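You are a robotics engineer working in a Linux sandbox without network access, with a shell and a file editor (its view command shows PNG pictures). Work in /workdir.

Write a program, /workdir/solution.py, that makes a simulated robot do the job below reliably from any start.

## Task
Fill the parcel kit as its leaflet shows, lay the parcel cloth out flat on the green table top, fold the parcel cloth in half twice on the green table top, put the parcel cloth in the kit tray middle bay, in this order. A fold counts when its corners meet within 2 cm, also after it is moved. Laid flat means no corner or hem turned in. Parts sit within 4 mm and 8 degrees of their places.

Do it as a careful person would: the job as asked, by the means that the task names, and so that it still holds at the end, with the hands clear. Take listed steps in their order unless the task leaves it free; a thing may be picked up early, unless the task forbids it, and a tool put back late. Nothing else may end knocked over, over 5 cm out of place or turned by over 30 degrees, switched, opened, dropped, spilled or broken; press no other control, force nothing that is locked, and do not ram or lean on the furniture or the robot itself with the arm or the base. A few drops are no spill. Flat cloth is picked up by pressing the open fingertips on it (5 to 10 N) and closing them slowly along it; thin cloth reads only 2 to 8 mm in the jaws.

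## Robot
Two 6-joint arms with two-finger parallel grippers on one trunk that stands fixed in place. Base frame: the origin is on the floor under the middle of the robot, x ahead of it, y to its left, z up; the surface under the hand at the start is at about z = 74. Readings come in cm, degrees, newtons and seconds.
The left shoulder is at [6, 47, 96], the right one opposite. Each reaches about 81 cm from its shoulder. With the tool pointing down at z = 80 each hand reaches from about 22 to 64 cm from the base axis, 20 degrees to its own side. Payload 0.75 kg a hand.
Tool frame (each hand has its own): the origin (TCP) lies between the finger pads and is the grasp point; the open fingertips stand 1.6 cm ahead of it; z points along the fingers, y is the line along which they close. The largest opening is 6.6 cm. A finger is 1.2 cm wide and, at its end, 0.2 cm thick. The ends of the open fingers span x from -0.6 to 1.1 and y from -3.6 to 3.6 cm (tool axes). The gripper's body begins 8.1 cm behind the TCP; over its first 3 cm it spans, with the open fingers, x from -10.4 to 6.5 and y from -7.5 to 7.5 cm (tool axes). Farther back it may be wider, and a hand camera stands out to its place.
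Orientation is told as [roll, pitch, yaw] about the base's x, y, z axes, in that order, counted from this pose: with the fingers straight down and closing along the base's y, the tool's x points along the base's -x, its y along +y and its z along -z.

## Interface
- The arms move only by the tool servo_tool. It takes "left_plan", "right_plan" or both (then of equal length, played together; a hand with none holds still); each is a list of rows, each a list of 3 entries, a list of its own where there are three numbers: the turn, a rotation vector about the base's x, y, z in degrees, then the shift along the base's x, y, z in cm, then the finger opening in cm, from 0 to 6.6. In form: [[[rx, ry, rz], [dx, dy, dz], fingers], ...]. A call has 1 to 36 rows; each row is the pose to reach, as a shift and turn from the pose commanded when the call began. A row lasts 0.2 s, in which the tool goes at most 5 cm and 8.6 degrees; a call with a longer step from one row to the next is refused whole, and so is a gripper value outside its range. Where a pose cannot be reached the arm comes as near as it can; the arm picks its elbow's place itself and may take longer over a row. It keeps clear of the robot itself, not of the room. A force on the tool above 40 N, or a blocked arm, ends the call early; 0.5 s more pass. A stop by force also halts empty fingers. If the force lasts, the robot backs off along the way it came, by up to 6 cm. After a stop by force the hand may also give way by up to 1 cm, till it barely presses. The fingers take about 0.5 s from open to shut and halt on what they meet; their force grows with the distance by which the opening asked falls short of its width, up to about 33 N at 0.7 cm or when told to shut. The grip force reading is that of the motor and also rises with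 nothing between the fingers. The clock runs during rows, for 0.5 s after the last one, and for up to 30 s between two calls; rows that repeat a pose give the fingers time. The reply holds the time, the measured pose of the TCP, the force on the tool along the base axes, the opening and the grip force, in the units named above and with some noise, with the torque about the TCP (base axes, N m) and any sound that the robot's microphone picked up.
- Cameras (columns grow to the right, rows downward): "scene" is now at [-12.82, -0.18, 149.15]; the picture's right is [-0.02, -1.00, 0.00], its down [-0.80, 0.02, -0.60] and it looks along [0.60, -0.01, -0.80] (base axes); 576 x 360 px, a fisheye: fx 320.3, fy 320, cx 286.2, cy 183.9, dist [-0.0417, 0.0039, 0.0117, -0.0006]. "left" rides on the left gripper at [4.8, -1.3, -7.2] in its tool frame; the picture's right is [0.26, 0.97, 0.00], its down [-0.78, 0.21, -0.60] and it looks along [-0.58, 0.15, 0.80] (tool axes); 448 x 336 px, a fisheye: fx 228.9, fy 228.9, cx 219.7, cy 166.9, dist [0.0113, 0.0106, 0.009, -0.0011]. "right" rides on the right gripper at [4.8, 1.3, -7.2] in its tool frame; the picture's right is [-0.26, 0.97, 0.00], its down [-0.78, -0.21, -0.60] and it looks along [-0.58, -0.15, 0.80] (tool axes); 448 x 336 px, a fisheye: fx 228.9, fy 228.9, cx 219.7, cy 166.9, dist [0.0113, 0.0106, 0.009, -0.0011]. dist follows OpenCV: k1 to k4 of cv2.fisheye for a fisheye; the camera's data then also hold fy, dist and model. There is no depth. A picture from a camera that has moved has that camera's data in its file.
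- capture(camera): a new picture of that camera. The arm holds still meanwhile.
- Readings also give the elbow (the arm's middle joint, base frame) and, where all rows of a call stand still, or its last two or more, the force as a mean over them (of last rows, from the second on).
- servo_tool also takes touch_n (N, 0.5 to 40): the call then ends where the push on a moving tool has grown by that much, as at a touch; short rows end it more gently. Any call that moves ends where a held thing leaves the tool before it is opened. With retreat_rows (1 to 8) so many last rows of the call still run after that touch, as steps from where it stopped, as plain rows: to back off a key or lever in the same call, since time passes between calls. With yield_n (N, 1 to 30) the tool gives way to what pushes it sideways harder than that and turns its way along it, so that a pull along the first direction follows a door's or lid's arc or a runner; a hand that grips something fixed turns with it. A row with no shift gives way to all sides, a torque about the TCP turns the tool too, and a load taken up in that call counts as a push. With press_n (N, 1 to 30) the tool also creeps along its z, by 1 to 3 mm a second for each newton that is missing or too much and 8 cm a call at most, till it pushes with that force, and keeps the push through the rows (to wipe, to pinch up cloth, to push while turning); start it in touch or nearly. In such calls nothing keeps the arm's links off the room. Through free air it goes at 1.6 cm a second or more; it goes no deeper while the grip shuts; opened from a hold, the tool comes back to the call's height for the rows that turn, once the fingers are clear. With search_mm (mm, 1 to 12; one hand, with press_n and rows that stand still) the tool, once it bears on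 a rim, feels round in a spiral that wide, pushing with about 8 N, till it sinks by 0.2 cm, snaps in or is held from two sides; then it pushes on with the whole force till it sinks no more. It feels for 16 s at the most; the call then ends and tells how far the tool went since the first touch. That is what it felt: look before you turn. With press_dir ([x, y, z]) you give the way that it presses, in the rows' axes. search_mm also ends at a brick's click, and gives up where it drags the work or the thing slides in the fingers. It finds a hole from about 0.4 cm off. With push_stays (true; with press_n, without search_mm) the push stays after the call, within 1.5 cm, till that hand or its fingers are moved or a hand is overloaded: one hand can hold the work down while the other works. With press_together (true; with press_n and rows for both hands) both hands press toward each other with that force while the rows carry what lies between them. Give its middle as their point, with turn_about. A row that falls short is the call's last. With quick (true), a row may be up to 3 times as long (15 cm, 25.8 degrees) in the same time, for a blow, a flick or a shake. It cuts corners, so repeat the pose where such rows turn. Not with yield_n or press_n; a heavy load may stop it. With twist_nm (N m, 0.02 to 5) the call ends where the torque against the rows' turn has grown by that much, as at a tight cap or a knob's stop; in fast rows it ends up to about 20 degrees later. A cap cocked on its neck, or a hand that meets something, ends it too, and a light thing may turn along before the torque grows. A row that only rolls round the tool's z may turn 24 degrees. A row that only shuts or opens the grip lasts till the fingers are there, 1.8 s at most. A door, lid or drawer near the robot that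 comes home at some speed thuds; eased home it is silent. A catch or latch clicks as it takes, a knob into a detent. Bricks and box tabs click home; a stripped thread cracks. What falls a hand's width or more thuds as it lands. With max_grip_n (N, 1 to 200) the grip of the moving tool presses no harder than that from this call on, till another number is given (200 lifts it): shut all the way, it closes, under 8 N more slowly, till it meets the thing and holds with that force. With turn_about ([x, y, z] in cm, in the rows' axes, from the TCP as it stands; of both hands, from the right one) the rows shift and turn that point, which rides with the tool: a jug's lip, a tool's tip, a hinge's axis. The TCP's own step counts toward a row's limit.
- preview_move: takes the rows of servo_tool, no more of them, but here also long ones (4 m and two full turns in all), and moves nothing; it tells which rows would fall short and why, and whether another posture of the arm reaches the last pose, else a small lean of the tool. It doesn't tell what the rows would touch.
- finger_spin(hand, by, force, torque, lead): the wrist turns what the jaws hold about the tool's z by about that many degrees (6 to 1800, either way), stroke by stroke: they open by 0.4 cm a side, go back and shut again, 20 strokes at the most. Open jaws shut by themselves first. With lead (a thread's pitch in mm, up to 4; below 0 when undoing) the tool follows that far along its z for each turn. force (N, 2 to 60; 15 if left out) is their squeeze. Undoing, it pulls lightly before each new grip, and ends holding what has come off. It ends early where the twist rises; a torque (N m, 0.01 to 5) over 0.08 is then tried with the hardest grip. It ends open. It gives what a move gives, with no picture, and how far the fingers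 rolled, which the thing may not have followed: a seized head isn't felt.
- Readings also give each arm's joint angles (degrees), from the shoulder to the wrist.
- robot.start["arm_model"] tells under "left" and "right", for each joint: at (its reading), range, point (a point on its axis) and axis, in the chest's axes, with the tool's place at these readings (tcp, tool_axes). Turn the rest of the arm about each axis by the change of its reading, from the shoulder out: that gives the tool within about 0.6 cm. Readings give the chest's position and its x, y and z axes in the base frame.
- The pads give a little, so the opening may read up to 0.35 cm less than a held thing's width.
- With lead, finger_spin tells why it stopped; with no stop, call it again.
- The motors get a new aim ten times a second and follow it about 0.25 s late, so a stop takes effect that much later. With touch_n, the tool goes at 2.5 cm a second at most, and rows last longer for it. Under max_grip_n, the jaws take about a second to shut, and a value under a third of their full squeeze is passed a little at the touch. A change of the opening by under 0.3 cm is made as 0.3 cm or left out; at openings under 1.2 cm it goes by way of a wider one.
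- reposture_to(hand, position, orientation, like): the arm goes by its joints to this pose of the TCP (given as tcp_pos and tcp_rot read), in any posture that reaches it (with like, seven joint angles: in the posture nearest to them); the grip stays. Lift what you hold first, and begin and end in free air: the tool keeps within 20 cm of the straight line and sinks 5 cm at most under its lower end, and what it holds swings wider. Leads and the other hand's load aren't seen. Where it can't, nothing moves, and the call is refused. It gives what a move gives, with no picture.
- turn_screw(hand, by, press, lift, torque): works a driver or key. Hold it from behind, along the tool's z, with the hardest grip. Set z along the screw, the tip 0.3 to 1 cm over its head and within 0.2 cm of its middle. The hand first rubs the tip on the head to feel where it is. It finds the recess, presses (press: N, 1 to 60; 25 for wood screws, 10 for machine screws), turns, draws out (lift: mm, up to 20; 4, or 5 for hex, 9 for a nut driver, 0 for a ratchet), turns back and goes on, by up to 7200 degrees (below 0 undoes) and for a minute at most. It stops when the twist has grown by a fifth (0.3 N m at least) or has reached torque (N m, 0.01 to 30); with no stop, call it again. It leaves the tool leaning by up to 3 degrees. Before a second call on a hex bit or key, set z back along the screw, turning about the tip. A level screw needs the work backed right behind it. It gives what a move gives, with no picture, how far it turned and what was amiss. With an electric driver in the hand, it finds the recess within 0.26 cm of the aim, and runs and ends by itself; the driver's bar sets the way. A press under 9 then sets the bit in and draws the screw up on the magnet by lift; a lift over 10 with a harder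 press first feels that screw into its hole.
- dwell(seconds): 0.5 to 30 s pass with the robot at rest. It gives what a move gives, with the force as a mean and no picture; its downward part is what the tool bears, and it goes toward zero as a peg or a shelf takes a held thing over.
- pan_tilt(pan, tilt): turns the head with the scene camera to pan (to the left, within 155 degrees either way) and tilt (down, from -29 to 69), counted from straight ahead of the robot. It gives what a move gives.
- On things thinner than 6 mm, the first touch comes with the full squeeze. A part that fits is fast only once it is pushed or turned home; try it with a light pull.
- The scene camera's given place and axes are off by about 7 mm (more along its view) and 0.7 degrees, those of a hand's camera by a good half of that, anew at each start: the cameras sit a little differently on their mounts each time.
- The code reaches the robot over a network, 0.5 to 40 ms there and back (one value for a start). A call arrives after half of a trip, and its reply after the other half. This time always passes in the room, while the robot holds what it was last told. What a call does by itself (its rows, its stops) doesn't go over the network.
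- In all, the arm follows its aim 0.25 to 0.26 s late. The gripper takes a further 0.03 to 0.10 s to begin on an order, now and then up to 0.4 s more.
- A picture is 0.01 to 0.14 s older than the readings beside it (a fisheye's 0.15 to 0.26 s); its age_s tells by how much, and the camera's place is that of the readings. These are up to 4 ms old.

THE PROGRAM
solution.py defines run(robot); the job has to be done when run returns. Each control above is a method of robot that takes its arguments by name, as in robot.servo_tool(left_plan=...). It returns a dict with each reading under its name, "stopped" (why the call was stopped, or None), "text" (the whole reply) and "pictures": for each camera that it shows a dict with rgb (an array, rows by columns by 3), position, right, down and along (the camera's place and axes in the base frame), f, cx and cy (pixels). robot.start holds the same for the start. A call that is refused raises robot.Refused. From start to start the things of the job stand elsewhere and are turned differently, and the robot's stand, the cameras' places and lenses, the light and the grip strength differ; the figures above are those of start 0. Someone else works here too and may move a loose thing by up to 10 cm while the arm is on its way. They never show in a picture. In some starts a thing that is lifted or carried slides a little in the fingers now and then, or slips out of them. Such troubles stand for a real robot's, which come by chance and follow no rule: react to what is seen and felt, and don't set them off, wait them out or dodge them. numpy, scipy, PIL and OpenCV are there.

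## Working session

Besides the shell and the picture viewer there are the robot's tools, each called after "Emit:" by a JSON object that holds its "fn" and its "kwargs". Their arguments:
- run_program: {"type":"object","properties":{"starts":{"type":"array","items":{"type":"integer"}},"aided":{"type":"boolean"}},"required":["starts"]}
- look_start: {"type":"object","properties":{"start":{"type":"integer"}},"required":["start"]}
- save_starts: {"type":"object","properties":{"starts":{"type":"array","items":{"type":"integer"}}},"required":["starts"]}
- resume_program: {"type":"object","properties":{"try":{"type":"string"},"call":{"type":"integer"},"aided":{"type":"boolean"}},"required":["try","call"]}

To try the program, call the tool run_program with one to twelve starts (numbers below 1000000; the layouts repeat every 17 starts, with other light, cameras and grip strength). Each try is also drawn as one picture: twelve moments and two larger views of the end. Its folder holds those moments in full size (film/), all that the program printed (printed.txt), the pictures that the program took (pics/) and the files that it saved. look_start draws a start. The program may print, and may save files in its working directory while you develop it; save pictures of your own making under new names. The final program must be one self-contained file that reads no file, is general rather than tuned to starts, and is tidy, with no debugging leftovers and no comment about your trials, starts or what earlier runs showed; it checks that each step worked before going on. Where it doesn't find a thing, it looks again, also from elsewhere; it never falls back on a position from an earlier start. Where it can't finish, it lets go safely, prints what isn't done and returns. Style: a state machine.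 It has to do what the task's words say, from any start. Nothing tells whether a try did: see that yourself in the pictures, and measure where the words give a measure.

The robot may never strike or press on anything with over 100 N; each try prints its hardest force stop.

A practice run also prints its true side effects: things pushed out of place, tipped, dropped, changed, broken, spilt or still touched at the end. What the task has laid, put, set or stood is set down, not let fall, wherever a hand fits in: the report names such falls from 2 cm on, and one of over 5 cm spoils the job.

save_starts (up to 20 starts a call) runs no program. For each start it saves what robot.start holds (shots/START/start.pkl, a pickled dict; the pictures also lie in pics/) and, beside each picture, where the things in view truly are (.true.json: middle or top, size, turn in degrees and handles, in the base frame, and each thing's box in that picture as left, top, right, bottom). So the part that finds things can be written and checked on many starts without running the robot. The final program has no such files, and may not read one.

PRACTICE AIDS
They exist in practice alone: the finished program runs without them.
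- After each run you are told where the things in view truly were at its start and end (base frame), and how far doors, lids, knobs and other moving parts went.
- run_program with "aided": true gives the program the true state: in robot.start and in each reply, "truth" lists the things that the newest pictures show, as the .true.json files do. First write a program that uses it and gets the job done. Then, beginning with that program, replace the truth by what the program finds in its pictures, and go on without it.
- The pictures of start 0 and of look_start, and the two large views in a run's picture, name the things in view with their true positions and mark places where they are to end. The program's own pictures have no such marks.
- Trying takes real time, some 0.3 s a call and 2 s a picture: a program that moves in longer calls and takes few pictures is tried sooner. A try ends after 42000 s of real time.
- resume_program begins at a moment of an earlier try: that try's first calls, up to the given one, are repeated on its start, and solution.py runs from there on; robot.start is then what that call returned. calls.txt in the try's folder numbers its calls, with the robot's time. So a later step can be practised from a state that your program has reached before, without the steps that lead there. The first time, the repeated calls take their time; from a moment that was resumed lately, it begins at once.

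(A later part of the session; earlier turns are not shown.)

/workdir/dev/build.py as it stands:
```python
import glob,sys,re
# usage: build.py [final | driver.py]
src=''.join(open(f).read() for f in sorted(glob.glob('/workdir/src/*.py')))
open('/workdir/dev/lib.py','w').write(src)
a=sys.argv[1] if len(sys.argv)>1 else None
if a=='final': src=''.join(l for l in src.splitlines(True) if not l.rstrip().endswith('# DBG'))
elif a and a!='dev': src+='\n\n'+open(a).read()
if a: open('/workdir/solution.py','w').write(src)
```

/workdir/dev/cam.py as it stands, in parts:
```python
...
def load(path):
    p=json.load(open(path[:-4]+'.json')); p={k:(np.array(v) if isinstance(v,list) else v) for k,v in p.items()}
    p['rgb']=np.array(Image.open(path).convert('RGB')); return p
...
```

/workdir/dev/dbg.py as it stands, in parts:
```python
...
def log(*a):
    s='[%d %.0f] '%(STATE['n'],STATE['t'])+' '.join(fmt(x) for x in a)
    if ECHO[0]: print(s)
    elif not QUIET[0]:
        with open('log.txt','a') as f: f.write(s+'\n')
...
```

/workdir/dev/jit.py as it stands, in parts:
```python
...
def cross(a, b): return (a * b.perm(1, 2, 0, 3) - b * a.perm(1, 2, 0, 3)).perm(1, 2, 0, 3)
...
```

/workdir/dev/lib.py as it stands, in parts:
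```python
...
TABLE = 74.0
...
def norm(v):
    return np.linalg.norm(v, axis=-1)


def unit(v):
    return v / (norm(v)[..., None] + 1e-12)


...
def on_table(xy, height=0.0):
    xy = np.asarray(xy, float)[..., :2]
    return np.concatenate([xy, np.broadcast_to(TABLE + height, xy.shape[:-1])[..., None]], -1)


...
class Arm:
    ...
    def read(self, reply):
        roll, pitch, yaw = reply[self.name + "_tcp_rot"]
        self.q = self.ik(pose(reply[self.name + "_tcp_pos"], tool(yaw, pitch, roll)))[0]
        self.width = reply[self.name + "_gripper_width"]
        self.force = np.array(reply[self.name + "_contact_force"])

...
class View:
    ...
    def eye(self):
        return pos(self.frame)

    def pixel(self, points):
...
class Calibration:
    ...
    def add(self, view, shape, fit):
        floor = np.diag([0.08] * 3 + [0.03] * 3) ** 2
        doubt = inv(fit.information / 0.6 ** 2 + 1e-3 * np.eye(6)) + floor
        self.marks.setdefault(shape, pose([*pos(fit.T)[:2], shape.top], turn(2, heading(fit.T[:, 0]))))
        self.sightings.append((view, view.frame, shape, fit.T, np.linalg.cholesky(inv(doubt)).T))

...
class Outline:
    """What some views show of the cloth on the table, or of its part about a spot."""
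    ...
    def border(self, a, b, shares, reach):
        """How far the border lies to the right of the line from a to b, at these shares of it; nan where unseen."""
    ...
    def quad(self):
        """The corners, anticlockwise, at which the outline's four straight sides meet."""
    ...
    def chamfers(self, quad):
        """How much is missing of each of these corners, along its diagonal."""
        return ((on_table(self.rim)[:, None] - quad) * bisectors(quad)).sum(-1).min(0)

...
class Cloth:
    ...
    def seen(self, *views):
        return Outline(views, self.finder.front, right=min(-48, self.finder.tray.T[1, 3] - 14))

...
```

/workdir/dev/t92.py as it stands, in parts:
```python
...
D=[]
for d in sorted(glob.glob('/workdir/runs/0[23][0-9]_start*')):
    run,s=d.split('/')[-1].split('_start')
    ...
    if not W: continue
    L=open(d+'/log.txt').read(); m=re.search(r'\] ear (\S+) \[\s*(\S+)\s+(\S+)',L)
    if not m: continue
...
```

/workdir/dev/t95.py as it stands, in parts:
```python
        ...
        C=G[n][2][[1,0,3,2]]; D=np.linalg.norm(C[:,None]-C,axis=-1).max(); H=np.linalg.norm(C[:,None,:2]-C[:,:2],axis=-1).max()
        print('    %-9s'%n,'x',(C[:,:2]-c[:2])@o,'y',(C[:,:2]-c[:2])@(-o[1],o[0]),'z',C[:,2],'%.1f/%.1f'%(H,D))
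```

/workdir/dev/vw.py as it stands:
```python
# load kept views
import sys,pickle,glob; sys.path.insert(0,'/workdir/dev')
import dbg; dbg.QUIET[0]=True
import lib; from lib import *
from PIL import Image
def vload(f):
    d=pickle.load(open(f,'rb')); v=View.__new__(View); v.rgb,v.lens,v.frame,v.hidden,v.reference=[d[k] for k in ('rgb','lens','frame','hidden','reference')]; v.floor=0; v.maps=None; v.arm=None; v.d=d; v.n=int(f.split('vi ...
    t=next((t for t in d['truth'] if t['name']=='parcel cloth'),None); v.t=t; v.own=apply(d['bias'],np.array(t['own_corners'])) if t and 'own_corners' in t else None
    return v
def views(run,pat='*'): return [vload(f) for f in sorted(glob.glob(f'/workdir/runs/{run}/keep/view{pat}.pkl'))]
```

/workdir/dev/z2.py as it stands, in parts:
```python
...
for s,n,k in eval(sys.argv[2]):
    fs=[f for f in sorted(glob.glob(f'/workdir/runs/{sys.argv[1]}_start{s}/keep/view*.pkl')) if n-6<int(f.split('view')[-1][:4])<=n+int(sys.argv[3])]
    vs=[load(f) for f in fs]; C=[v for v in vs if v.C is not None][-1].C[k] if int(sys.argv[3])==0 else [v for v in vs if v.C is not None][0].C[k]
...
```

```bash
cd /workdir/dev; python3 build.py; cat > t96.py <<'EOF'
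# data set of strips and packets: views and truth
from vw import *
import re,os
D=[]
for d in sorted(glob.glob('/workdir/runs/0[23][0-9]_start*')):
    if not os.path.exists(d+'/log.txt'): continue
    L=open(d+'/log.txt').read().split('\n'); fs=sorted(glob.glob(d+'/keep/view*.pkl')); n0=0; seen=set()
    for l in L:
        if ' STATE ' in l: n0=int(l[1:].split()[0])
        m=re.match(r'\[(\d+) \d+\] XP verdict ([12]) (.*)',l)
        if m:
            n=int(m[1]); own=[f for f in fs if n0<int(f.split('view')[-1][:4])<=n and '_v-' in f]
            nxt=[f for f in fs if int(f.split('view')[-1][:4])>n and '_v-' in f][:2]
            if own: D.append(dict(run=d.split('/')[-1].replace('_start',' '),folds=int(m[2]),n=n,views=own,next=nxt,again=m[2] in seen)); seen.add(m[2])
pickle.dump(D,open('folds.pkl','wb'))
np.set_printoptions(suppress=True,linewidth=250,precision=1,floatmode='fixed',sign=' ')
for e in D:
    if e['folds']!=1: continue
    V=[vload(f) for f in e['views']]; C=V[-1].own
    o=Outline(V,17.9); q=o.quad()
    start,end=(row[np.argsort(row[:,0])] for row in np.split(q[np.argsort(q[:,1])],2))
    along=unit(end[1]-start[1]); across=np.cross(along,Z); A=np.array([across,along])
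    # pair the corners by end
    order=np.argsort(C[:,1]); r,l=C[order[:2]],C[order[2:]]
    r,l=(p[np.argsort(p[:,2])] for p in (r,l))
    Q=np.array([start[0],start[1],end[1],end[0]])
    print(e['run'],'R low-top',A@(r[0]-r[1]),'L',A@(l[0]-l[1]),'| widths R,L',np.array([norm(start[1]-start[0]),norm(end[1]-end[0])]),'near,far',np.array([norm(start[0]-end[0]),norm(start[1]-end[1])]),'ch',o.chamfers(Q)[[0,3]],'skew',np.array([(start[1]-start[0])@along,(end[0]-end[1])@along]))
EOF
python3 t96.py
```

```text
024 92 R low-top [ 0.6 -0.7] L [-0.6 -0.6] | widths R,L [ 14.8  14.8] near,far [ 42.4  42.1] ch [ 0.8  0.8] skew [ 0.3  0.0]
025 100 R low-top [ 0.8  0.2] L [ 0.5  0.3] | widths R,L [ 15.0  14.8] near,far [ 41.9  41.7] ch [ 0.5  0.6] skew [ 0.0  0.2]
025 101 R low-top [ 0.8  0.2] L [ 1.1  0.5] | widths R,L [ 15.9  15.4] near,far [ 42.0  41.4] ch [ 0.8  0.7] skew [ 0.3  0.3]
025 102 R low-top [ 1.1  0.4] L [ 1.1  0.5] | widths R,L [ 15.4  14.6] near,far [ 42.3  42.1] ch [ 0.5  0.7] skew [-0.1  0.4]
025 103 R low-top [-1.2 -0.1] L [-1.1 -0.1] | widths R,L [ 15.3  14.8] near,far [ 41.8  40.9] ch [ 0.9  0.8] skew [ 0.3  0.6]
025 104 R low-top [ 0.6 -0.4] L [-1.4 -0.6] | widths R,L [ 15.3  14.9] near,far [ 42.4  41.4] ch [ 0.7  1.0] skew [-0.1  1.0]
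025 106 R low-top [ 0.4  0.1] L [ 0.8  0.4] | widths R,L [ 15.4  14.8] near,far [ 41.9  41.7] ch [ 0.7  0.7] skew [-0.2  0.3]
025 107 R low-top [ 0.8  0.1] L [ 0.5 -0.4] | widths R,L [ 16.0  15.2] near,far [ 42.0  41.6] ch [ 0.5  0.7] skew [-0.4  0.8]
025 108 R low-top [-1.3 -0.4] L [ 1.9  0.4] | widths R,L [ 16.1  15.7] near,far [ 42.2  41.0] ch [ 0.8  0.8] skew [ 0.5  0.7]
025 109 R low-top [ 1.1 -0.1] L [ 0.8 -0.1] | widths R,L [ 15.9  15.6] near,far [ 42.4  40.8] ch [ 0.8  1.1] skew [ 0.5  1.1]
025 110 R low-top [ 0.7 -0.2] L [ 0.4 -0.4] | widths R,L [ 15.9  15.5] near,far [ 42.2  41.7] ch [ 0.8  0.5] skew [ 0.2  0.3]
025 110 R low-top [-0.2  0.4] L [ 0.1 -0.3] | widths R,L [ 15.4  15.2] near,far [ 20.5  20.0] ch [ 0.8  0.7] skew [ 0.2  0.4]
025 99 R low-top [ 0.8 -0.1] L [ 1.0 -0.3] | widths R,L [ 15.9  15.3] near,far [ 42.1  41.1] ch [ 0.8  0.7] skew [ 0.1  0.9]
026 111 R low-top [ 0.7 -2.2] L [-2.1  1.5] | widths R,L [ 14.0  15.2] near,far [ 42.2  41.0] ch [ 1.5  0.9] skew [ 0.9  0.3]
026 112 R low-top [ 0.8  0.2] L [ 2.4 -1.1] | widths R,L [ 15.8  15.4] near,far [ 42.0  41.6] ch [ 0.9  0.8] skew [ 0.1  0.3]
026 114 R low-top [ 1.4 -0.2] L [ 0.6 -0.2] | widths R,L [ 15.7  15.7] near,far [ 42.5  41.6] ch [ 0.8  0.5] skew [ 0.6  0.2]
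026 115 R low-top [ 0.2  0.0] L [ 0.6  0.0] | widths R,L [ 14.8  14.9] near,far [ 41.7  41.5] ch [ 0.8  0.9] skew [-0.1  0.2]
026 116 R low-top [ 0.9 -0.2] L [ 0.0 -0.2] | widths R,L [ 15.0  14.8] near,far [ 41.5  41.7] ch [ 0.6  0.7] skew [ 0.0 -0.2]
026 117 R low-top [ 0.6 -0.7] L [ 1.1  0.8] | widths R,L [ 15.8  15.2] near,far [ 42.6  41.6] ch [ 0.6  1.3] skew [-0.1  1.0]
026 120 R low-top [ 0.9  0.4] L [ 2.5 -1.0] | widths R,L [ 15.6  15.6] near,far [ 42.1  41.4] ch [ 0.5  0.8] skew [ 0.5  0.2]
026 121 R low-top [ 0.5 -0.3] L [-1.4 -0.2] | widths R,L [ 15.8  15.1] near,far [ 42.3  41.7] ch [ 0.5  0.9] skew [-0.3  0.9]
026 122 R low-top [ 0.7 -0.6] L [-1.6 -0.4] | widths R,L [ 15.0  14.9] near,far [ 42.1  41.4] ch [ 0.7  0.8] skew [-0.0  0.7]
029 123 R low-top [ 0.6  0.4] L [ 0.3  0.3] | widths R,L [ 14.9  15.2] near,far [ 41.9  41.3] ch [ 0.5  0.6] skew [ 0.6 -0.1]
029 124 R low-top [ 0.9 -0.1] L [-1.0  0.4] | widths R,L [ 16.1  15.6] near,far [ 42.4  40.8] ch [ 1.1  0.8] skew [ 0.4  1.2]
029 125 R low-top [-1.2 -0.0] L [ 0.7 -0.2] | widths R,L [ 16.0  15.5] near,far [ 42.0  41.5] ch [ 0.7  0.5] skew [ 0.2  0.3]
029 126 R low-top [-1.0 -0.1] L [ 1.1  0.1] | widths R,L [ 15.8  15.8] near,far [ 42.0  41.1] ch [ 0.7  0.8] skew [ 0.5  0.4]
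029 127 R low-top [ 0.7 -0.1] L [ 0.7 -0.2] | widths R,L [ 15.2  14.9] near,far [ 42.2  41.3] ch [ 0.9  0.7] skew [ 0.3  0.7]
029 129 R low-top [ 0.7 -0.0] L [ 0.6  0.1] | widths R,L [ 15.8  15.6] near,far [ 42.1  41.6] ch [ 0.5  0.8] skew [-0.1  0.5]
029 132 R low-top [ 0.5  0.5] L [ 1.0  0.9] | widths R,L [ 14.6  14.4] near,far [ 42.3  41.5] ch [ 0.9  0.9] skew [ 0.4  0.3]
029 133 R low-top [ 0.7 -0.1] L [ 0.7  0.1] | widths R,L [ 15.1  14.7] near,far [ 41.8  41.4] ch [ 0.8  0.4] skew [ 0.3  0.1]
031 136 R low-top [ 0.8 -0.1] L [ 0.9 -0.1] | widths R,L [ 15.4  14.8] near,far [ 42.2  41.8] ch [ 0.5  0.6] skew [-0.2  0.6]
031 137 R low-top [-1.0 -0.3] L [ 0.6  0.3] | widths R,L [ 15.8  15.6] near,far [ 42.0  41.8] ch [ 0.3  0.6] skew [ 0.1  0.2]
031 138 R low-top [ 0.7  0.4] L [-0.7 -0.3] | widths R,L [ 15.9  15.4] near,far [ 42.1  41.6] ch [ 0.6  0.5] skew [ 0.2  0.3]
031 139 R low-top [ 0.8  0.3] L [ 0.6  0.4] | widths R,L [ 15.8  15.5] near,far [ 41.7  41.6] ch [ 0.4  0.6] skew [ 0.1  0.1]
031 141 R low-top [ 0.6  0.2] L [-1.1 -0.4] | widths R,L [ 15.3  14.7] near,far [ 42.0  41.8] ch [ 0.5  0.8] skew [-0.3  0.5]
031 145 R low-top [ 0.3 -0.4] L [ 1.0 -1.3] | widths R,L [ 15.0  15.1] near,far [ 42.4  41.7] ch [ 0.7  1.7] skew [ 0.2  0.5]
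031 146 R low-top [ 0.5  0.6] L [-0.5 -0.5] | widths R,L [ 14.8  14.8] near,far [ 42.2  41.3] ch [ 0.7  0.7] skew [ 0.8  0.1]
031 147 R low-top [-0.8 -0.4] L [ 1.0  0.4] | widths R,L [ 15.7  15.6] near,far [ 42.0  41.4] ch [ 0.5  0.7] skew [ 0.4  0.1]
031 148 R low-top [-2.0 -1.7] L [ 1.3  1.5] | widths R,L [ 14.8  15.3] near,far [ 42.3  41.9] ch [ 0.5  1.9] skew [ 0.2  0.2]
031 165 R low-top [ 0.6 -0.1] L [ 0.6 -0.4] | widths R,L [ 15.2  15.0] near,far [ 42.4  41.2] ch [ 1.0  0.7] skew [ 0.7  0.5]
032 179 R low-top [ 0.8 -0.1] L [ 2.1 -1.3] | widths R,L [ 14.4  14.9] near,far [ 42.1  41.2] ch [ 1.0  0.7] skew [ 0.6  0.2]
032 182 R low-top [ 0.6 -0.2] L [ 0.2  0.1] | widths R,L [ 15.2  14.3] near,far [ 41.9  41.6] ch [ 0.6  0.5] skew [-0.2  0.5]
032 199 R low-top [ 0.6 -0.1] L [ 0.7 -0.2] | widths R,L [ 15.7  15.7] near,far [ 42.3  41.6] ch [ 0.7  0.5] skew [ 0.5  0.3]
033 206 R low-top [ 0.6 -0.1] L [ 0.5 -0.2] | widths R,L [ 15.4  14.8] near,far [ 41.9  41.6] ch [ 0.6  0.6] skew [-0.2  0.5]
033 208 R low-top [ 0.3 -0.4] L [ 0.3 -0.3] | widths R,L [ 14.9  15.0] near,far [ 42.0  41.7] ch [ 0.7  0.5] skew [ 0.2  0.1]
033 210 R low-top [ 0.6 -0.3] L [ 0.4 -0.2] | widths R,L [ 15.0  15.1] near,far [ 42.2  41.3] ch [ 0.9  0.7] skew [ 0.7  0.2]
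033 220 R low-top [ 0.7 -0.1] L [ 1.0 -0.1] | widths R,L [ 15.8  15.7] near,far [ 42.0  41.3] ch [ 0.6  0.7] skew [ 0.1  0.5]
```

```bash
cd /workdir/dev; cat > t97.py <<'EOF'
from vw import *
D=pickle.load(open('folds.pkl','rb'))
np.set_printoptions(suppress=True,linewidth=250,precision=1,floatmode='fixed',sign=' ')
ims=[]
for e in D:
    if e['folds']!=2 or e['again'] or e['run']<'029': continue
    V=[vload(f) for f in e['views']]; C=V[-1].own
    o=Outline(V,17.9); q=o.quad()
    start,end=(row[np.argsort(row[:,0])] for row in np.split(q[np.argsort(q[:,1])],2))
    along=unit(end[1]-start[1]); across=np.cross(along,Z); A=np.array([across,along])
    Q=np.array([start[0],start[1],end[1],end[0]])
    H=norm(C[:,None,:2]-C[:,:2]).max(); D3=norm(C[:,None]-C).max()
    r=(C[[1,3,2]]-C[0])@A.T
    print(e['run'],'%.1f/%.1f'%(H,D3),'along',r[:,1],'across',r[:,0],'| widths closed,open',np.array([norm(start[1]-start[0]),norm(end[1]-end[0])]),'near,far',np.array([norm(start[0]-end[0]),norm(start[1]-end[1])]),'ch',o.chamfers(Q),[ (v.name[2:],round(norm(v.eye-end[0]))) for v in V])
    for v in V:
        if v.name=='v-left': w=v
    g=np.arange(-2.5,5.5,0.04); P=end[0]+g[:,None,None]*across-g[None,:,None]*along+0.5*Z
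    u=w.pixel(P).astype(np.float32); im=cv2.remap(w.rgb,u[...,0],u[...,1],cv2.INTER_CUBIC)
    for k,c in enumerate(C):
        p=w.eye+(c-w.eye)*(TABLE+.5-w.eye[2])/(c[2]-w.eye[2]); U=(int((-(p-end[0])@along+2.5)/.04),int(((p-end[0])@across+2.5)/.04)); cv2.circle(im,U,1,[(255,0,0),(0,0,255),(255,255,0),(255,0,255)][k],-1)
    cv2.putText(im,e['run']+' %.1f/%.1f'%(H,D3),(2,12),0,.45,(255,255,255),1); ims.append(im)
while len(ims)%7: ims.append(ims[0]*0)
Image.fromarray(np.vstack([np.hstack(ims[k:k+7]) for k in range(0,len(ims),7)])).save('/workdir/pics/m4.png')
EOF
python3 t97.py
```

```text
029 123 2.9/3.0 along [ 0.2  2.7  1.2] across [ 0.3  0.9  0.7] | widths closed,open [ 17.6  15.4] near,far [ 22.8  19.6] ch [ 2.0  1.4 -0.1  1.2] [('left', 34), ('right', 41), ('scene', 85)]
029 124 1.9/2.2 along [-0.2  1.4  0.2] across [ 1.0  0.1  1.4] | widths closed,open [ 16.7  15.3] near,far [ 21.7  20.9] ch [ 1.0  0.6 -0.0  0.7] [('left', 33), ('right', 41), ('scene', 85)]
029 125 1.5/1.7 along [-0.3  1.0 -0.4] across [ 0.7  0.6  1.3] | widths closed,open [ 17.5  15.3] near,far [ 21.8  20.4] ch [ 1.3  0.9 -0.2  1.1] [('left', 33), ('right', 39), ('scene', 86)]
029 126 5.6/5.6 along [ 0.2  5.1  3.9] across [ 1.1  2.3  2.8] | widths closed,open [ 16.8  17.1] near,far [ 23.6  22.0] ch [ 0.6  1.4  0.1  2.5] [('left', 34), ('right', 44), ('scene', 86)]
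029 127 1.6/1.9 along [-0.4  1.1 -0.2] across [ 0.7  0.0  0.3] | widths closed,open [ 16.1  15.7] near,far [ 21.7  21.2] ch [ 0.9  0.7  0.6  0.6] [('left', 33), ('right', 39), ('scene', 85)]
029 129 1.1/1.6 along [ 0.0  0.3 -0.7] across [ 0.6 -0.3  0.1] | widths closed,open [ 15.5  15.9] near,far [ 21.3  21.1] ch [ 0.5  0.4  0.5  0.5] [('left', 33), ('right', 39), ('scene', 86)]
029 132 1.7/1.8 along [ 0.9  1.6  0.2] across [ 1.0  0.6  0.3] | widths closed,open [ 16.3  15.7] near,far [ 21.9  19.4] ch [ 1.3  1.0  0.5  0.9] [('left', 33), ('right', 40), ('scene', 85)]
029 133 1.5/1.6 along [ 0.1  1.4  0.4] across [ 0.6  0.5  1.0] | widths closed,open [ 15.3  15.5] near,far [ 21.4  21.2] ch [ 0.8  0.4  0.3  0.8] [('left', 33), ('right', 41), ('scene', 87)]
031 136 1.0/1.5 along [-0.1  0.5 -0.4] across [ 0.9  0.2  0.7] | widths closed,open [ 16.2  16.0] near,far [ 21.9  21.1] ch [ 0.8  1.1  0.0  0.7] [('left', 33), ('right', 41), ('scene', 87)]
031 137 2.6/2.7 along [ 0.5  2.3  0.7] across [ 0.7  1.3  1.3] | widths closed,open [ 16.7  15.8] near,far [ 22.7  20.3] ch [ 1.8  1.1 -0.1  1.3] [('left', 33), ('right', 40), ('scene', 84)]
031 138 2.6/2.9 along [ 0.5  2.3  1.0] across [ 0.7  1.0  0.9] | widths closed,open [ 17.0  15.3] near,far [ 22.7  20.4] ch [ 1.8  0.9  0.0  1.3] [('left', 34), ('right', 40), ('scene', 86)]
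031 139 2.7/2.7 along [ 0.3  2.3  0.8] across [ 0.6  1.3  1.3] | widths closed,open [ 17.0  14.6] near,far [ 22.5  20.5] ch [ 1.2  0.9 -0.4  1.1] [('left', 34), ('right', 39), ('scene', 86)]
031 141 2.4/2.6 along [ 0.4  2.2  0.0] across [ 1.2  1.1  0.8] | widths closed,open [ 16.8  15.4] near,far [ 23.6  19.1] ch [ 2.2 -0.3 -0.3  1.3] [('left', 34), ('right', 40), ('scene', 87)]
031 146 3.6/3.7 along [ 0.9  3.4  1.5] across [ 0.7  1.1  1.0] | widths closed,open [ 17.0  15.9] near,far [ 23.2  19.7] ch [ 2.2  0.3 -0.0  1.2] [('left', 34), ('right', 40), ('scene', 84)]
031 147 2.9/2.9 along [ 0.7  2.7  0.8] across [ 1.3  1.0  0.7] | widths closed,open [ 16.4  15.9] near,far [ 23.2  20.1] ch [ 1.3  1.1 -0.3  1.2] [('left', 33), ('right', 39), ('scene', 85)]
031 165 1.0/1.6 along [-0.3  0.5 -0.3] across [ 0.6  0.7  1.0] | widths closed,open [ 15.7  16.1] near,far [ 21.7  20.9] ch [ 0.8  0.5  0.2  0.9] [('left', 33), ('right', 43), ('scene', 88)]
032 179 3.1/3.2 along [-1.4  1.5  0.3] across [ 2.1  0.7  1.1] | widths closed,open [ 16.0  15.8] near,far [ 22.0  19.8] ch [ 1.3  0.1 -0.1  0.9] [('left', 33), ('right', 39), ('scene', 83)]
032 182 1.5/1.8 along [ 0.1  1.3 -0.2] across [ 0.2  0.8  1.1] | widths closed,open [ 14.4  16.4] near,far [ 21.5  19.7] ch [ 1.0 -0.5  0.3  1.1] [('left', 33), ('right', 39), ('scene', 85)]
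032 199 1.2/1.6 along [-0.3  0.7 -0.1] across [ 0.7 -0.0  0.5] | widths closed,open [ 15.7  15.7] near,far [ 21.7  21.5] ch [ 0.9  0.4  0.6  0.5] [('left', 34), ('right', 39), ('scene', 86)]
```

View /workdir/pics/m4.png

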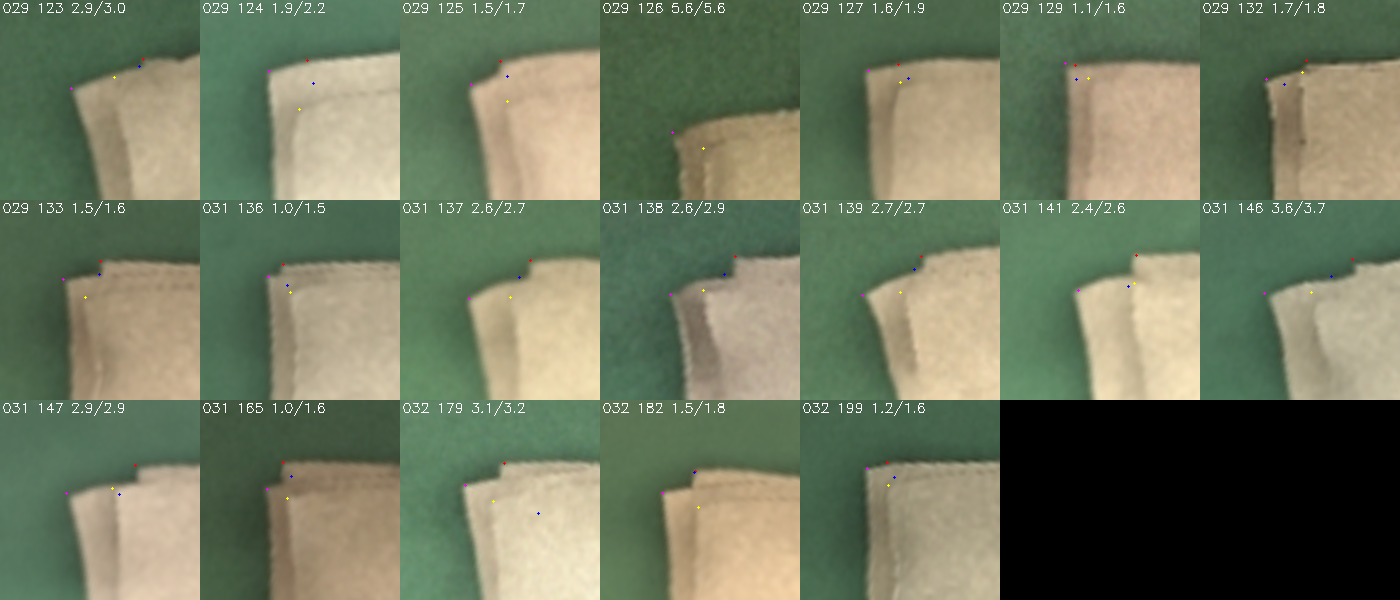

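```bash
cd /workdir; python3 - <<'EOF'
from PIL import Image, ImageDraw
import glob,os,json
import numpy as np
S=Image.new('RGB',(6*320,6*280))
for i,s in enumerate(range(221,233)):
    ps=sorted(glob.glob(f'runs/034_start{s}/pics/*.png'),key=lambda p:int(os.path.basename(p).split('_')[0]))
    N=[(int(os.path.basename(p).split('_')[0]),os.path.basename(p).split('_')[1][:-4]) for p in ps]
    ks=[k for k in range(3,len(N)-1) if [n[1] for n in N[k-2:k+2]]==['left','right','scene','left'] and N[k][0]-N[k-1][0]>8 and N[k+1][0]-N[k][0]<=3]
    k=ks[-1]; print(s,N[k-2:k+3])
    ims=[Image.open(ps[k-2]).crop((140,0,300,140)),Image.open(ps[k]).crop((235,100,395,240)),Image.open(ps[k+1]).crop((20,0,380,315))]
    for j,im in enumerate(ims):
        x,y=((i%2)*3+j)*320,(i//2)*280
        S.paste(im.convert('RGB').resize((320,280),Image.LANCZOS),(x,y)); ImageDraw.Draw(S).text((x+3,y+3),str(s),fill=(255,255,0))
S.save('pics/m5.png')
EOF
cat runs/034_start224/pics/512_left.json
```

```text
221 [(811, 'left'), (812, 'right'), (823, 'scene'), (825, 'left'), (842, 'left')]
222 [(633, 'left'), (634, 'right'), (660, 'scene'), (662, 'left'), (679, 'left')]
223 [(444, 'left'), (445, 'right'), (456, 'scene'), (458, 'left'), (475, 'left')]
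224 [(496, 'left'), (497, 'right'), (510, 'scene'), (512, 'left'), (531, 'left')]
225 [(420, 'left'), (421, 'right'), (434, 'scene'), (436, 'left'), (455, 'left')]
226 [(469, 'left'), (470, 'right'), (482, 'scene'), (484, 'left'), (503, 'left')]
227 [(462, 'left'), (463, 'right'), (474, 'scene'), (476, 'left'), (493, 'left')]
228 [(511, 'left'), (512, 'right'), (525, 'scene'), (527, 'left'), (544, 'left')]
229 [(550, 'left'), (551, 'right'), (562, 'scene'), (564, 'left'), (581, 'left')]
230 [(605, 'left'), (606, 'right'), (617, 'scene'), (619, 'left'), (635, 'left')]
231 [(610, 'left'), (611, 'right'), (622, 'scene'), (624, 'left'), (641, 'left')]
232 [(625, 'left'), (626, 'right'), (638, 'scene'), (640, 'left'), (658, 'left')]
{"position": [24.27, 0.77, 86.0], "right": [-0.1557, 0.9718, -0.1775], "down": [0.4851, 0.2317, 0.8432], "along": [0.8605, 0.0451, -0.5075], "f": 228.9, "cx": 219.7, "cy": 166.9, "fy": 228.9, "dist": [0.0113, 0.0106, 0.009, -0.0011], "model": "fisheye", "age_s": 0.191}
```

View /workdir/pics/m5.png

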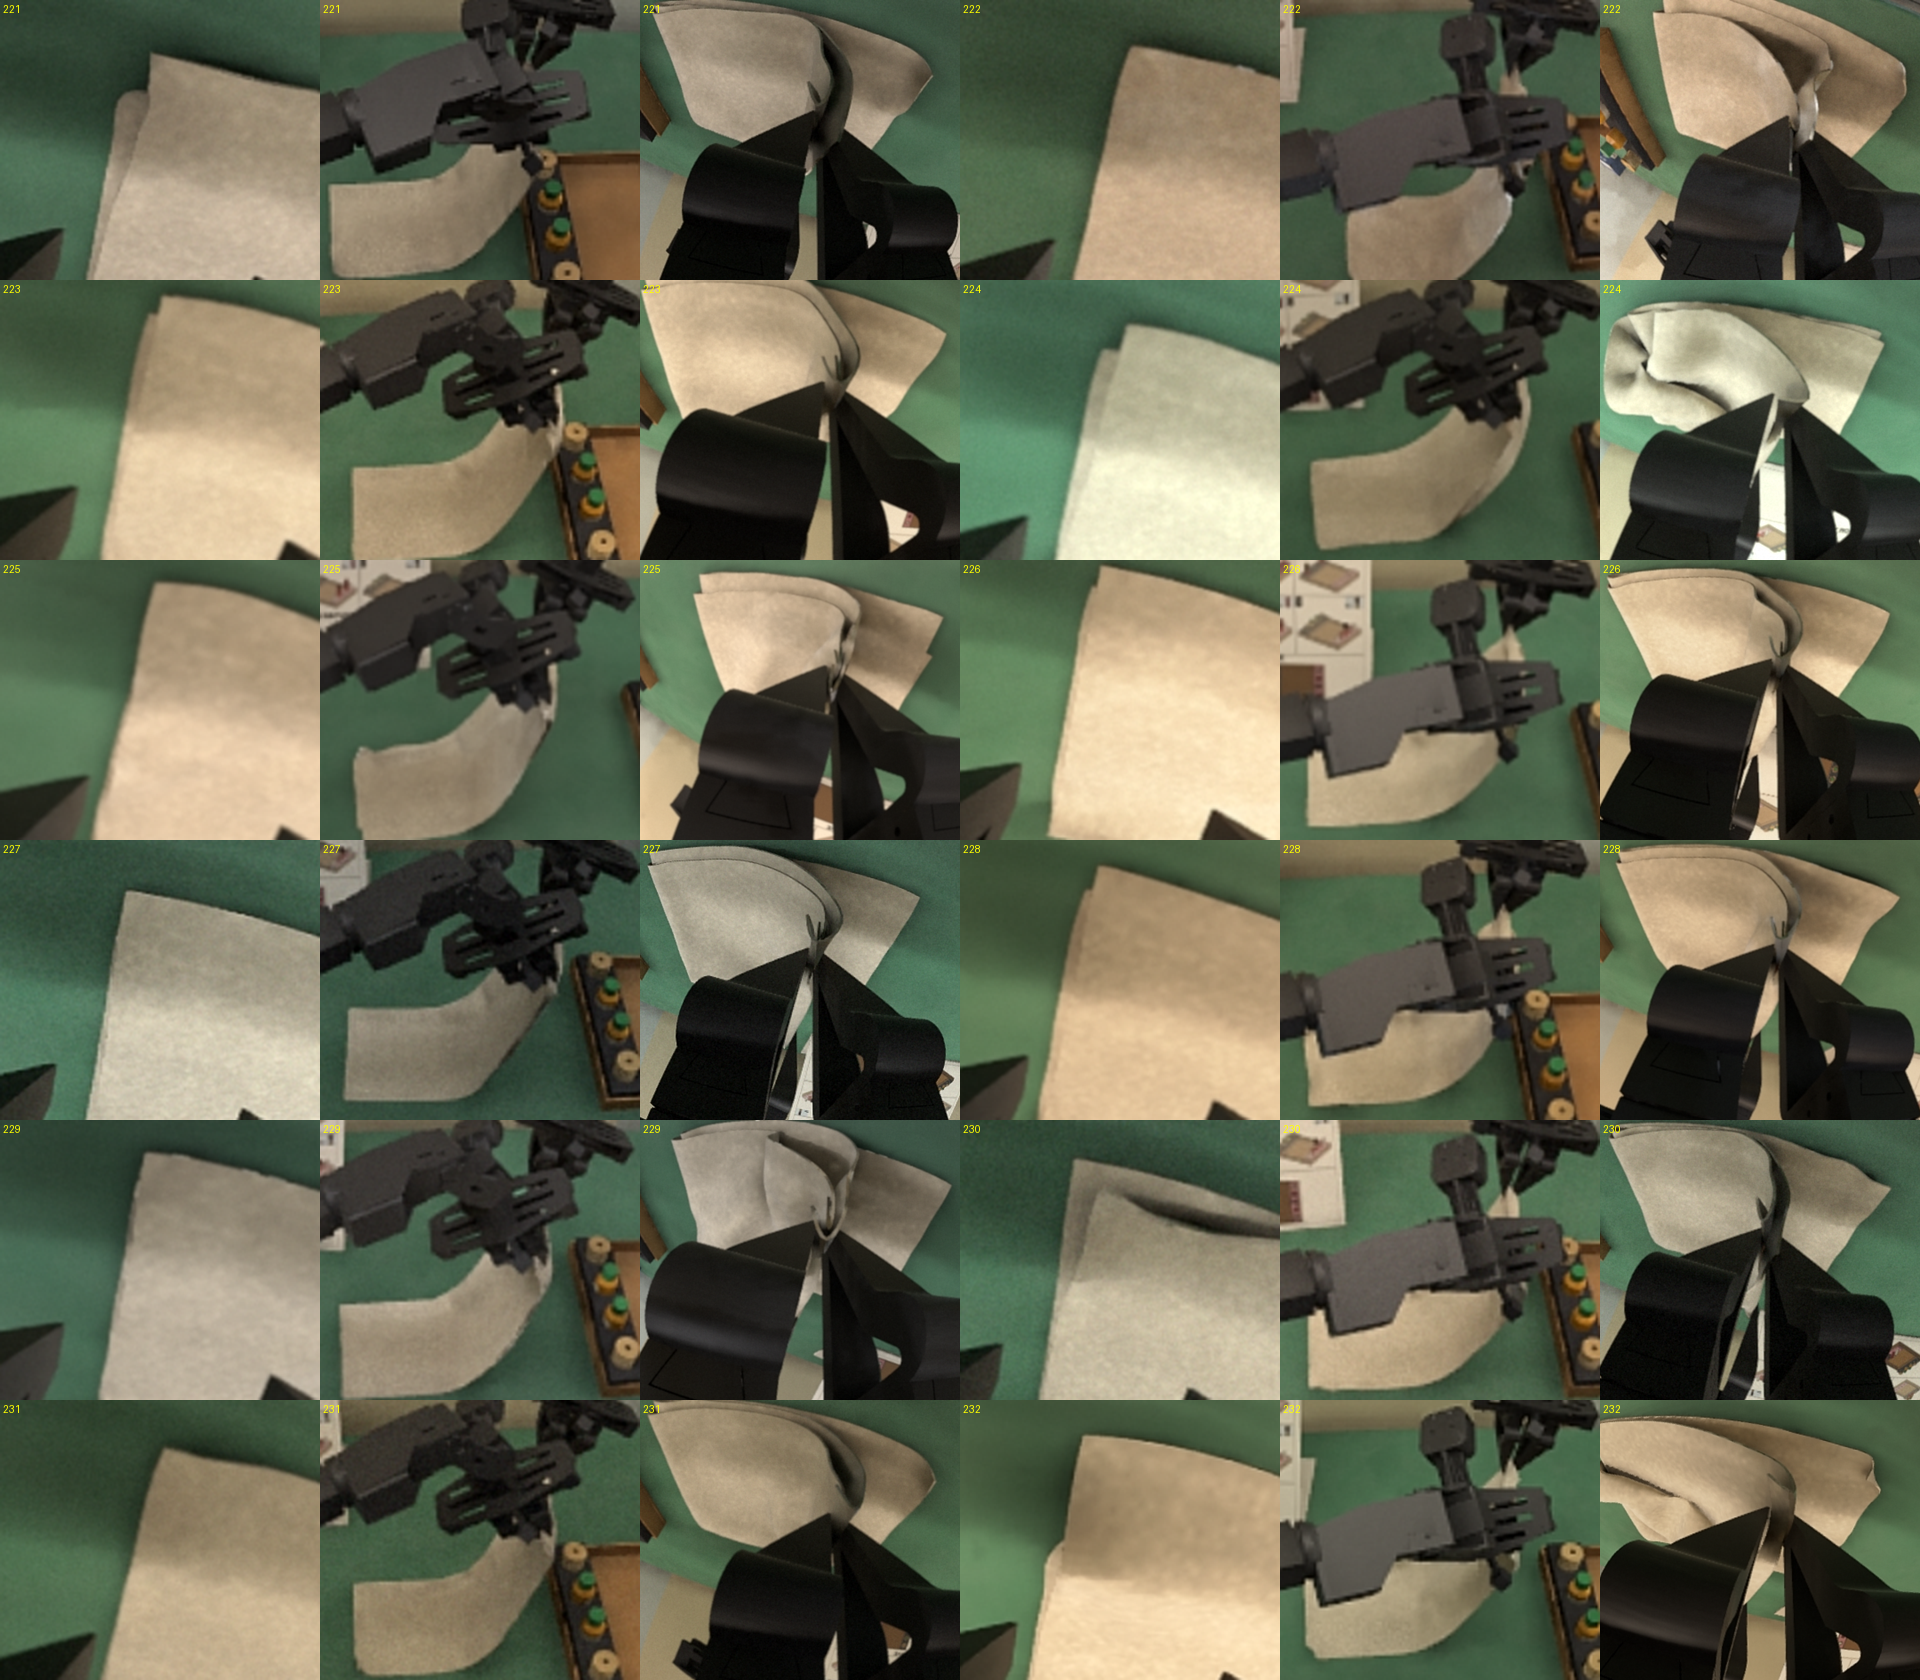

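```bash
cd /workdir/dev; cat > t98.py <<'EOF'
from vw import *
import re
D=pickle.load(open('folds.pkl','rb'))
np.set_printoptions(suppress=True,linewidth=250,precision=1,floatmode='fixed',sign=' ')
for e in D:
    if e['folds']!=1 or e['again']: continue
    V=[vload(f) for f in e['views']]; C=V[-1].own
    order=np.argsort(C[:,1]); r,l=C[order[:2]],C[order[2:]]
    r,l=(p[np.argsort(p[:,0])] for p in (r,l))
    a,b=on_table(r[0]),on_table(l[0]); along=unit(b-a); across=np.cross(along,Z)
    L=open('/workdir/runs/%s/log.txt'%e['run'].replace(' ','_start')).read().split('\n')
    sh=[x for x in L if '] shape' in x and int(x[1:].split()[0])<e['n']][-1]; sides=np.array([float(x) for x in re.findall(r'[\d.]+',sh.split('shape')[1].split(']')[0])])
    out=[]
    for v in V:
        o=Outline([v],17.9); sh=np.linspace(.15,.85,30)
        near=-o.border(b,a,sh,2.0); far=o.border(a+15*across,b+15*across,sh,2.5)+15
        m=lambda x:np.nanmedian(x) if np.isfinite(x).sum()>5 else np.nan
        out.append('%s eye %5.1f %4.1f n %4.1f f %4.1f'%(v.name[2],(v.eye-a)@across,v.eye[2]-74,m(near),m(far)))
    print(e['run'].ljust(7),'d',np.array([(r[1]-r[0])@across,(l[1]-l[0])@across]),'flat',np.sort(sides)[:2],'|',' | '.join(out))
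EOF
python3 t98.py 2>&1 | grep -v Warn
```

```text
024 92  d [ 0.6  0.6] flat [ 29.2  29.4] | l eye  -8.2 31.6 n  0.0 f 15.3 | r eye  14.9 26.1 n -0.4 f 14.5 | s eye -41.9 75.4 n -0.0 f 15.5
025 100 d [ 0.8  0.5] flat [ 28.9  29.2] | l eye  12.2 31.3 n -0.3 f 14.6 | r eye  12.5 31.6 n -0.2 f 14.7 | s eye -42.7 75.9 n -0.2 f 15.6
025 101 d [ 0.8  1.1] flat [ 28.7  29.6] | l eye  -7.3 31.5 n -0.4 f 15.2 | r eye  -7.0 31.5 n -0.3 f 15.3 | s eye -41.4 74.8 n -0.4 f 15.3
025 102 d [ 1.1  1.1] flat [ 29.0  29.7] | l eye  12.1 31.4 n -0.2 f 14.6 | r eye  -7.4 31.5 n -0.1 f 15.6 | s eye -42.4 74.5 n -0.2 f 15.8
025 103 d [ 1.2  1.1] flat [ 28.6  29.0] | l eye  11.9 32.0 n -0.6 f 14.2 | r eye  -7.9 32.6 n -0.7 f 14.7 | s eye -42.2 76.1 n -0.7 f 14.9
025 104 d [ 0.6  1.4] flat [ 29.2  29.8] | l eye  11.7 31.4 n -0.1 f 14.8 | r eye  -7.3 31.4 n -0.1 f 15.5 | s eye -42.1 75.3 n -0.2 f 15.6
025 106 d [ 0.4  0.8] flat [ 29.6  29.8] | l eye  14.4 25.8 n -0.6 f 14.4 | r eye  -7.7 31.7 n -0.4 f 15.3 | s eye -41.7 74.8 n -0.3 f 15.5
025 107 d [ 0.8  0.5] flat [ 29.1  29.4] | l eye  -7.3 31.7 n -0.4 f 14.9 | r eye  -7.3 31.6 n -0.3 f 15.5 | s eye -41.7 75.1 n -0.4 f 15.2
025 108 d [ 1.3  1.9] flat [ 28.9  29.4] | l eye  -7.4 32.2 n -0.6 f 15.2 | r eye  -7.7 32.7 n -0.5 f 15.3 | s eye -44.0 75.8 n -0.6 f 15.4
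025 109 d [ 1.1  0.8] flat [ 29.5  30.0] | l eye  -9.2 32.1 n -0.6 f 15.0 | r eye  -7.8 32.4 n -0.7 f 15.3 | s eye -41.6 74.2 n -0.6 f 15.2
025 110 d [ 0.7  0.4] flat [ 29.5  30.0] | l eye  -8.0 31.6 n -0.3 f 15.3 | r eye  -7.1 31.4 n -0.3 f 15.4 | s eye -41.1 73.9 n -0.3 f 15.6
025 99  d [ 0.8  1.0] flat [ 28.5  29.0] | l eye  -7.4 31.7 n -0.7 f 14.8 | r eye  -7.3 31.6 n -0.5 f 15.2 | s eye -41.1 73.6 n -0.6 f 15.2
026 111 d [ 0.7  2.1] flat [ 29.0  29.6] | l eye  12.7 31.9 n -1.0 f 13.9 | r eye  -8.2 32.3 n -0.8 f 15.0 | s eye -42.5 75.6 n -0.7 f 15.0
026 112 d [ 0.8  2.4] flat [ 28.7  28.8] | l eye  -7.4 31.4 n -0.4 f 15.3 | r eye  -7.5 31.6 n -0.4 f 15.1 | s eye -41.6 75.3 n -0.4 f 15.3
026 114 d [ 1.4  0.6] flat [ 28.5  28.8] | l eye  -7.2 31.6 n -0.2 f 15.6 | r eye  -7.0 31.5 n -0.2 f 15.5 | s eye -41.7 75.4 n -0.2 f 15.6
026 115 d [ 0.2  0.6] flat [ 29.0  29.1] | l eye  12.2 31.7 n -0.6 f 14.3 | r eye  -7.0 31.6 n -0.4 f 15.2 | s eye -41.4 74.8 n -0.4 f 15.4
026 116 d [ 0.9  0.0] flat [ 29.0  29.2] | l eye  -8.8 31.6 n -0.5 f 14.6 | r eye  12.9 31.3 n -0.3 f 14.4 | s eye -42.9 75.7 n -0.5 f 15.1
026 117 d [ 0.6  1.1] flat [ 29.0  29.5] | l eye  -7.9 31.7 n -0.1 f 15.2 | r eye  -7.3 31.4 n -0.1 f 15.5 | s eye -42.3 75.5 n -0.1 f 15.6
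026 120 d [ 0.9  2.5] flat [ 28.6  29.0] | l eye  -7.6 31.6 n -0.2 f 15.4 | r eye  -7.1 31.5 n -0.2 f 15.2 | s eye -40.8 73.6 n -0.3 f 15.5
026 121 d [ 0.5  1.4] flat [ 29.0  29.6] | l eye  -8.0 31.5 n -0.1 f 14.9 | r eye  -7.1 31.6 n -0.1 f 15.5 | s eye -42.2 75.0 n -0.2 f 15.4
026 122 d [ 0.7  1.6] flat [ 29.2  29.8] | l eye  11.8 30.9 n -0.2 f 14.7 | r eye  -7.3 31.5 n -0.1 f 15.4 | s eye -41.6 75.3 n -0.0 f 15.5
029 123 d [ 0.6  0.3] flat [ 29.1  29.4] | l eye  -7.0 31.7 n -0.4 f 15.2 | r eye  12.1 31.3 n -0.4 f 14.5 | s eye -41.5 75.1 n -0.3 f 15.2
029 124 d [ 0.9  1.0] flat [ 29.1  29.4] | l eye  -7.7 32.0 n -0.8 f 14.8 | r eye  -7.9 32.1 n -0.7 f 15.1 | s eye -41.5 74.6 n -0.8 f 15.1
029 125 d [ 1.2  0.7] flat [ 28.9  28.9] | l eye  -7.5 31.5 n -0.3 f 15.4 | r eye  -7.1 31.4 n -0.2 f 15.5 | s eye -43.3 75.3 n -0.2 f 15.6
029 126 d [ 1.0  1.1] flat [ 29.1  29.9] | l eye  -8.1 31.9 n -0.5 f 15.1 | r eye  -7.7 32.4 n -0.6 f 15.2 | s eye -42.0 75.1 n -0.6 f 15.3
029 127 d [ 0.7  0.7] flat [ 29.0  29.8] | l eye  12.5 31.5 n -0.6 f 14.3 | r eye  -7.5 31.4 n -0.4 f 15.3 | s eye -42.0 74.6 n -0.5 f 15.4
029 129 d [ 0.7  0.6] flat [ 28.6  28.9] | l eye  -7.3 31.6 n -0.4 f 15.3 | r eye  -7.3 31.5 n -0.2 f 15.5 | s eye -41.7 75.3 n -0.3 f 15.6
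029 132 d [ 0.5  1.0] flat [ 28.6  29.1] | l eye  25.2 31.5 n -0.2 f 14.2 | r eye  -7.8 31.6 n -0.3 f 15.2 | s eye -42.5 74.5 n -0.3 f 15.5
029 133 d [ 0.7  0.7] flat [ 28.5  29.5] | l eye  12.3 31.4 n -0.5 f 14.4 | r eye  12.2 31.5 n -0.3 f 14.6 | s eye -42.9 75.0 n -0.4 f 15.4
031 136 d [ 0.8  0.9] flat [ 29.3  29.6] | l eye  12.3 31.4 n -0.3 f 14.6 | r eye  -7.5 31.4 n -0.3 f 15.5 | s eye -43.0 75.2 n -0.2 f 15.7
031 137 d [ 1.0  0.6] flat [ 29.0  29.4] | l eye  -7.4 31.5 n -0.2 f 15.6 | r eye  -7.1 31.6 n -0.1 f 15.5 | s eye -40.7 74.5 n -0.2 f 15.6
031 138 d [ 0.7  0.7] flat [ 29.4  29.5] | l eye  -7.2 31.6 n -0.2 f 15.3 | r eye  -7.4 31.1 n -0.3 f 15.4 | s eye -41.9 75.0 n -0.3 f 15.5
031 139 d [ 0.8  0.6] flat [ 29.2  29.5] | l eye  -6.8 31.3 n -0.1 f 15.5 | r eye  -7.6 31.3 n -0.2 f 15.5 | s eye -41.7 75.6 n -0.1 f 15.6
031 141 d [ 0.6  1.1] flat [ 29.9  30.1] | l eye  12.2 31.3 n -0.4 f 14.5 | r eye  -7.4 31.5 n -0.2 f 15.6 | s eye -42.9 76.2 n -0.2 f 15.6
031 145 d [ 0.3  1.0] flat [ 28.3  29.2] | l eye  -8.1 31.6 n -1.0 f 14.3 | r eye  12.3 31.3 n -1.0 f 14.0 | s eye -41.8 75.3 n -0.7 f 14.8
031 146 d [ 0.5  0.5] flat [ 28.7  28.9] | l eye  12.7 31.1 n -0.4 f 14.4 | r eye  12.4 31.3 n -0.4 f 14.5 | s eye -42.1 74.2 n -0.3 f 15.4
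031 147 d [ 0.8  1.0] flat [ 29.1  29.5] | l eye  -7.4 31.4 n -0.3 f 15.4 | r eye  -7.1 31.3 n -0.3 f 15.2 | s eye -42.5 74.6 n -0.3 f 15.5
031 148 d [ 2.0  1.3] flat [ 28.8  29.4] | l eye  -7.6 31.5 n -0.5 f 15.0 | r eye  12.8 31.2 n -0.8 f 14.3 | s eye -42.0 75.5 n -0.6 f 15.3
031 165 d [ 0.6  0.6] flat [ 28.8  28.9] | l eye  -7.5 31.6 n -0.6 f 15.1 | r eye  12.3 31.7 n -0.7 f 14.3 | s eye -41.6 75.9 n -0.6 f 15.1
032 179 d [ 0.8  2.1] flat [ 28.8  28.8] | l eye  12.4 31.3 n -0.7 f 14.1 | r eye  -7.0 31.7 n -0.5 f 15.2 | s eye -40.4 73.5 n -0.5 f 15.2
032 182 d [ 0.6  0.2] flat [ 28.8  29.5] | l eye  12.9 31.4 n -0.0 f 14.6 | r eye  12.5 31.5 n -0.1 f 14.7 | s eye -41.4 75.0 n  0.0 f 15.6
032 199 d [ 0.6  0.7] flat [ 29.1  29.2] | l eye  -7.1 31.5 n -0.3 f 15.5 | r eye  -6.9 31.5 n -0.3 f 15.3 | s eye -41.2 75.6 n -0.4 f 15.4
033 206 d [ 0.6  0.5] flat [ 29.3  30.0] | l eye  12.3 31.5 n -0.4 f 14.6 | r eye  -7.2 31.3 n -0.3 f 15.5 | s eye -40.9 74.8 n -0.3 f 15.5
033 208 d [ 0.3  0.3] flat [ 29.2  29.5] | l eye  -7.2 31.6 n -0.3 f 15.2 | r eye  12.4 31.2 n -0.4 f 14.5 | s eye -41.6 74.4 n -0.3 f 15.4
033 210 d [ 0.6  0.4] flat [ 29.2  29.3] | l eye  -7.4 31.6 n -0.8 f 14.7 | r eye  12.2 31.5 n -0.5 f 14.3 | s eye -41.7 75.2 n -0.5 f 15.2
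033 220 d [ 0.7  1.0] flat [ 28.7  29.6] | l eye  -7.7 31.6 n -0.5 f 15.2 | r eye  -7.4 31.5 n -0.4 f 15.3 | s eye -41.8 74.3 n -0.4 f 15.4
```

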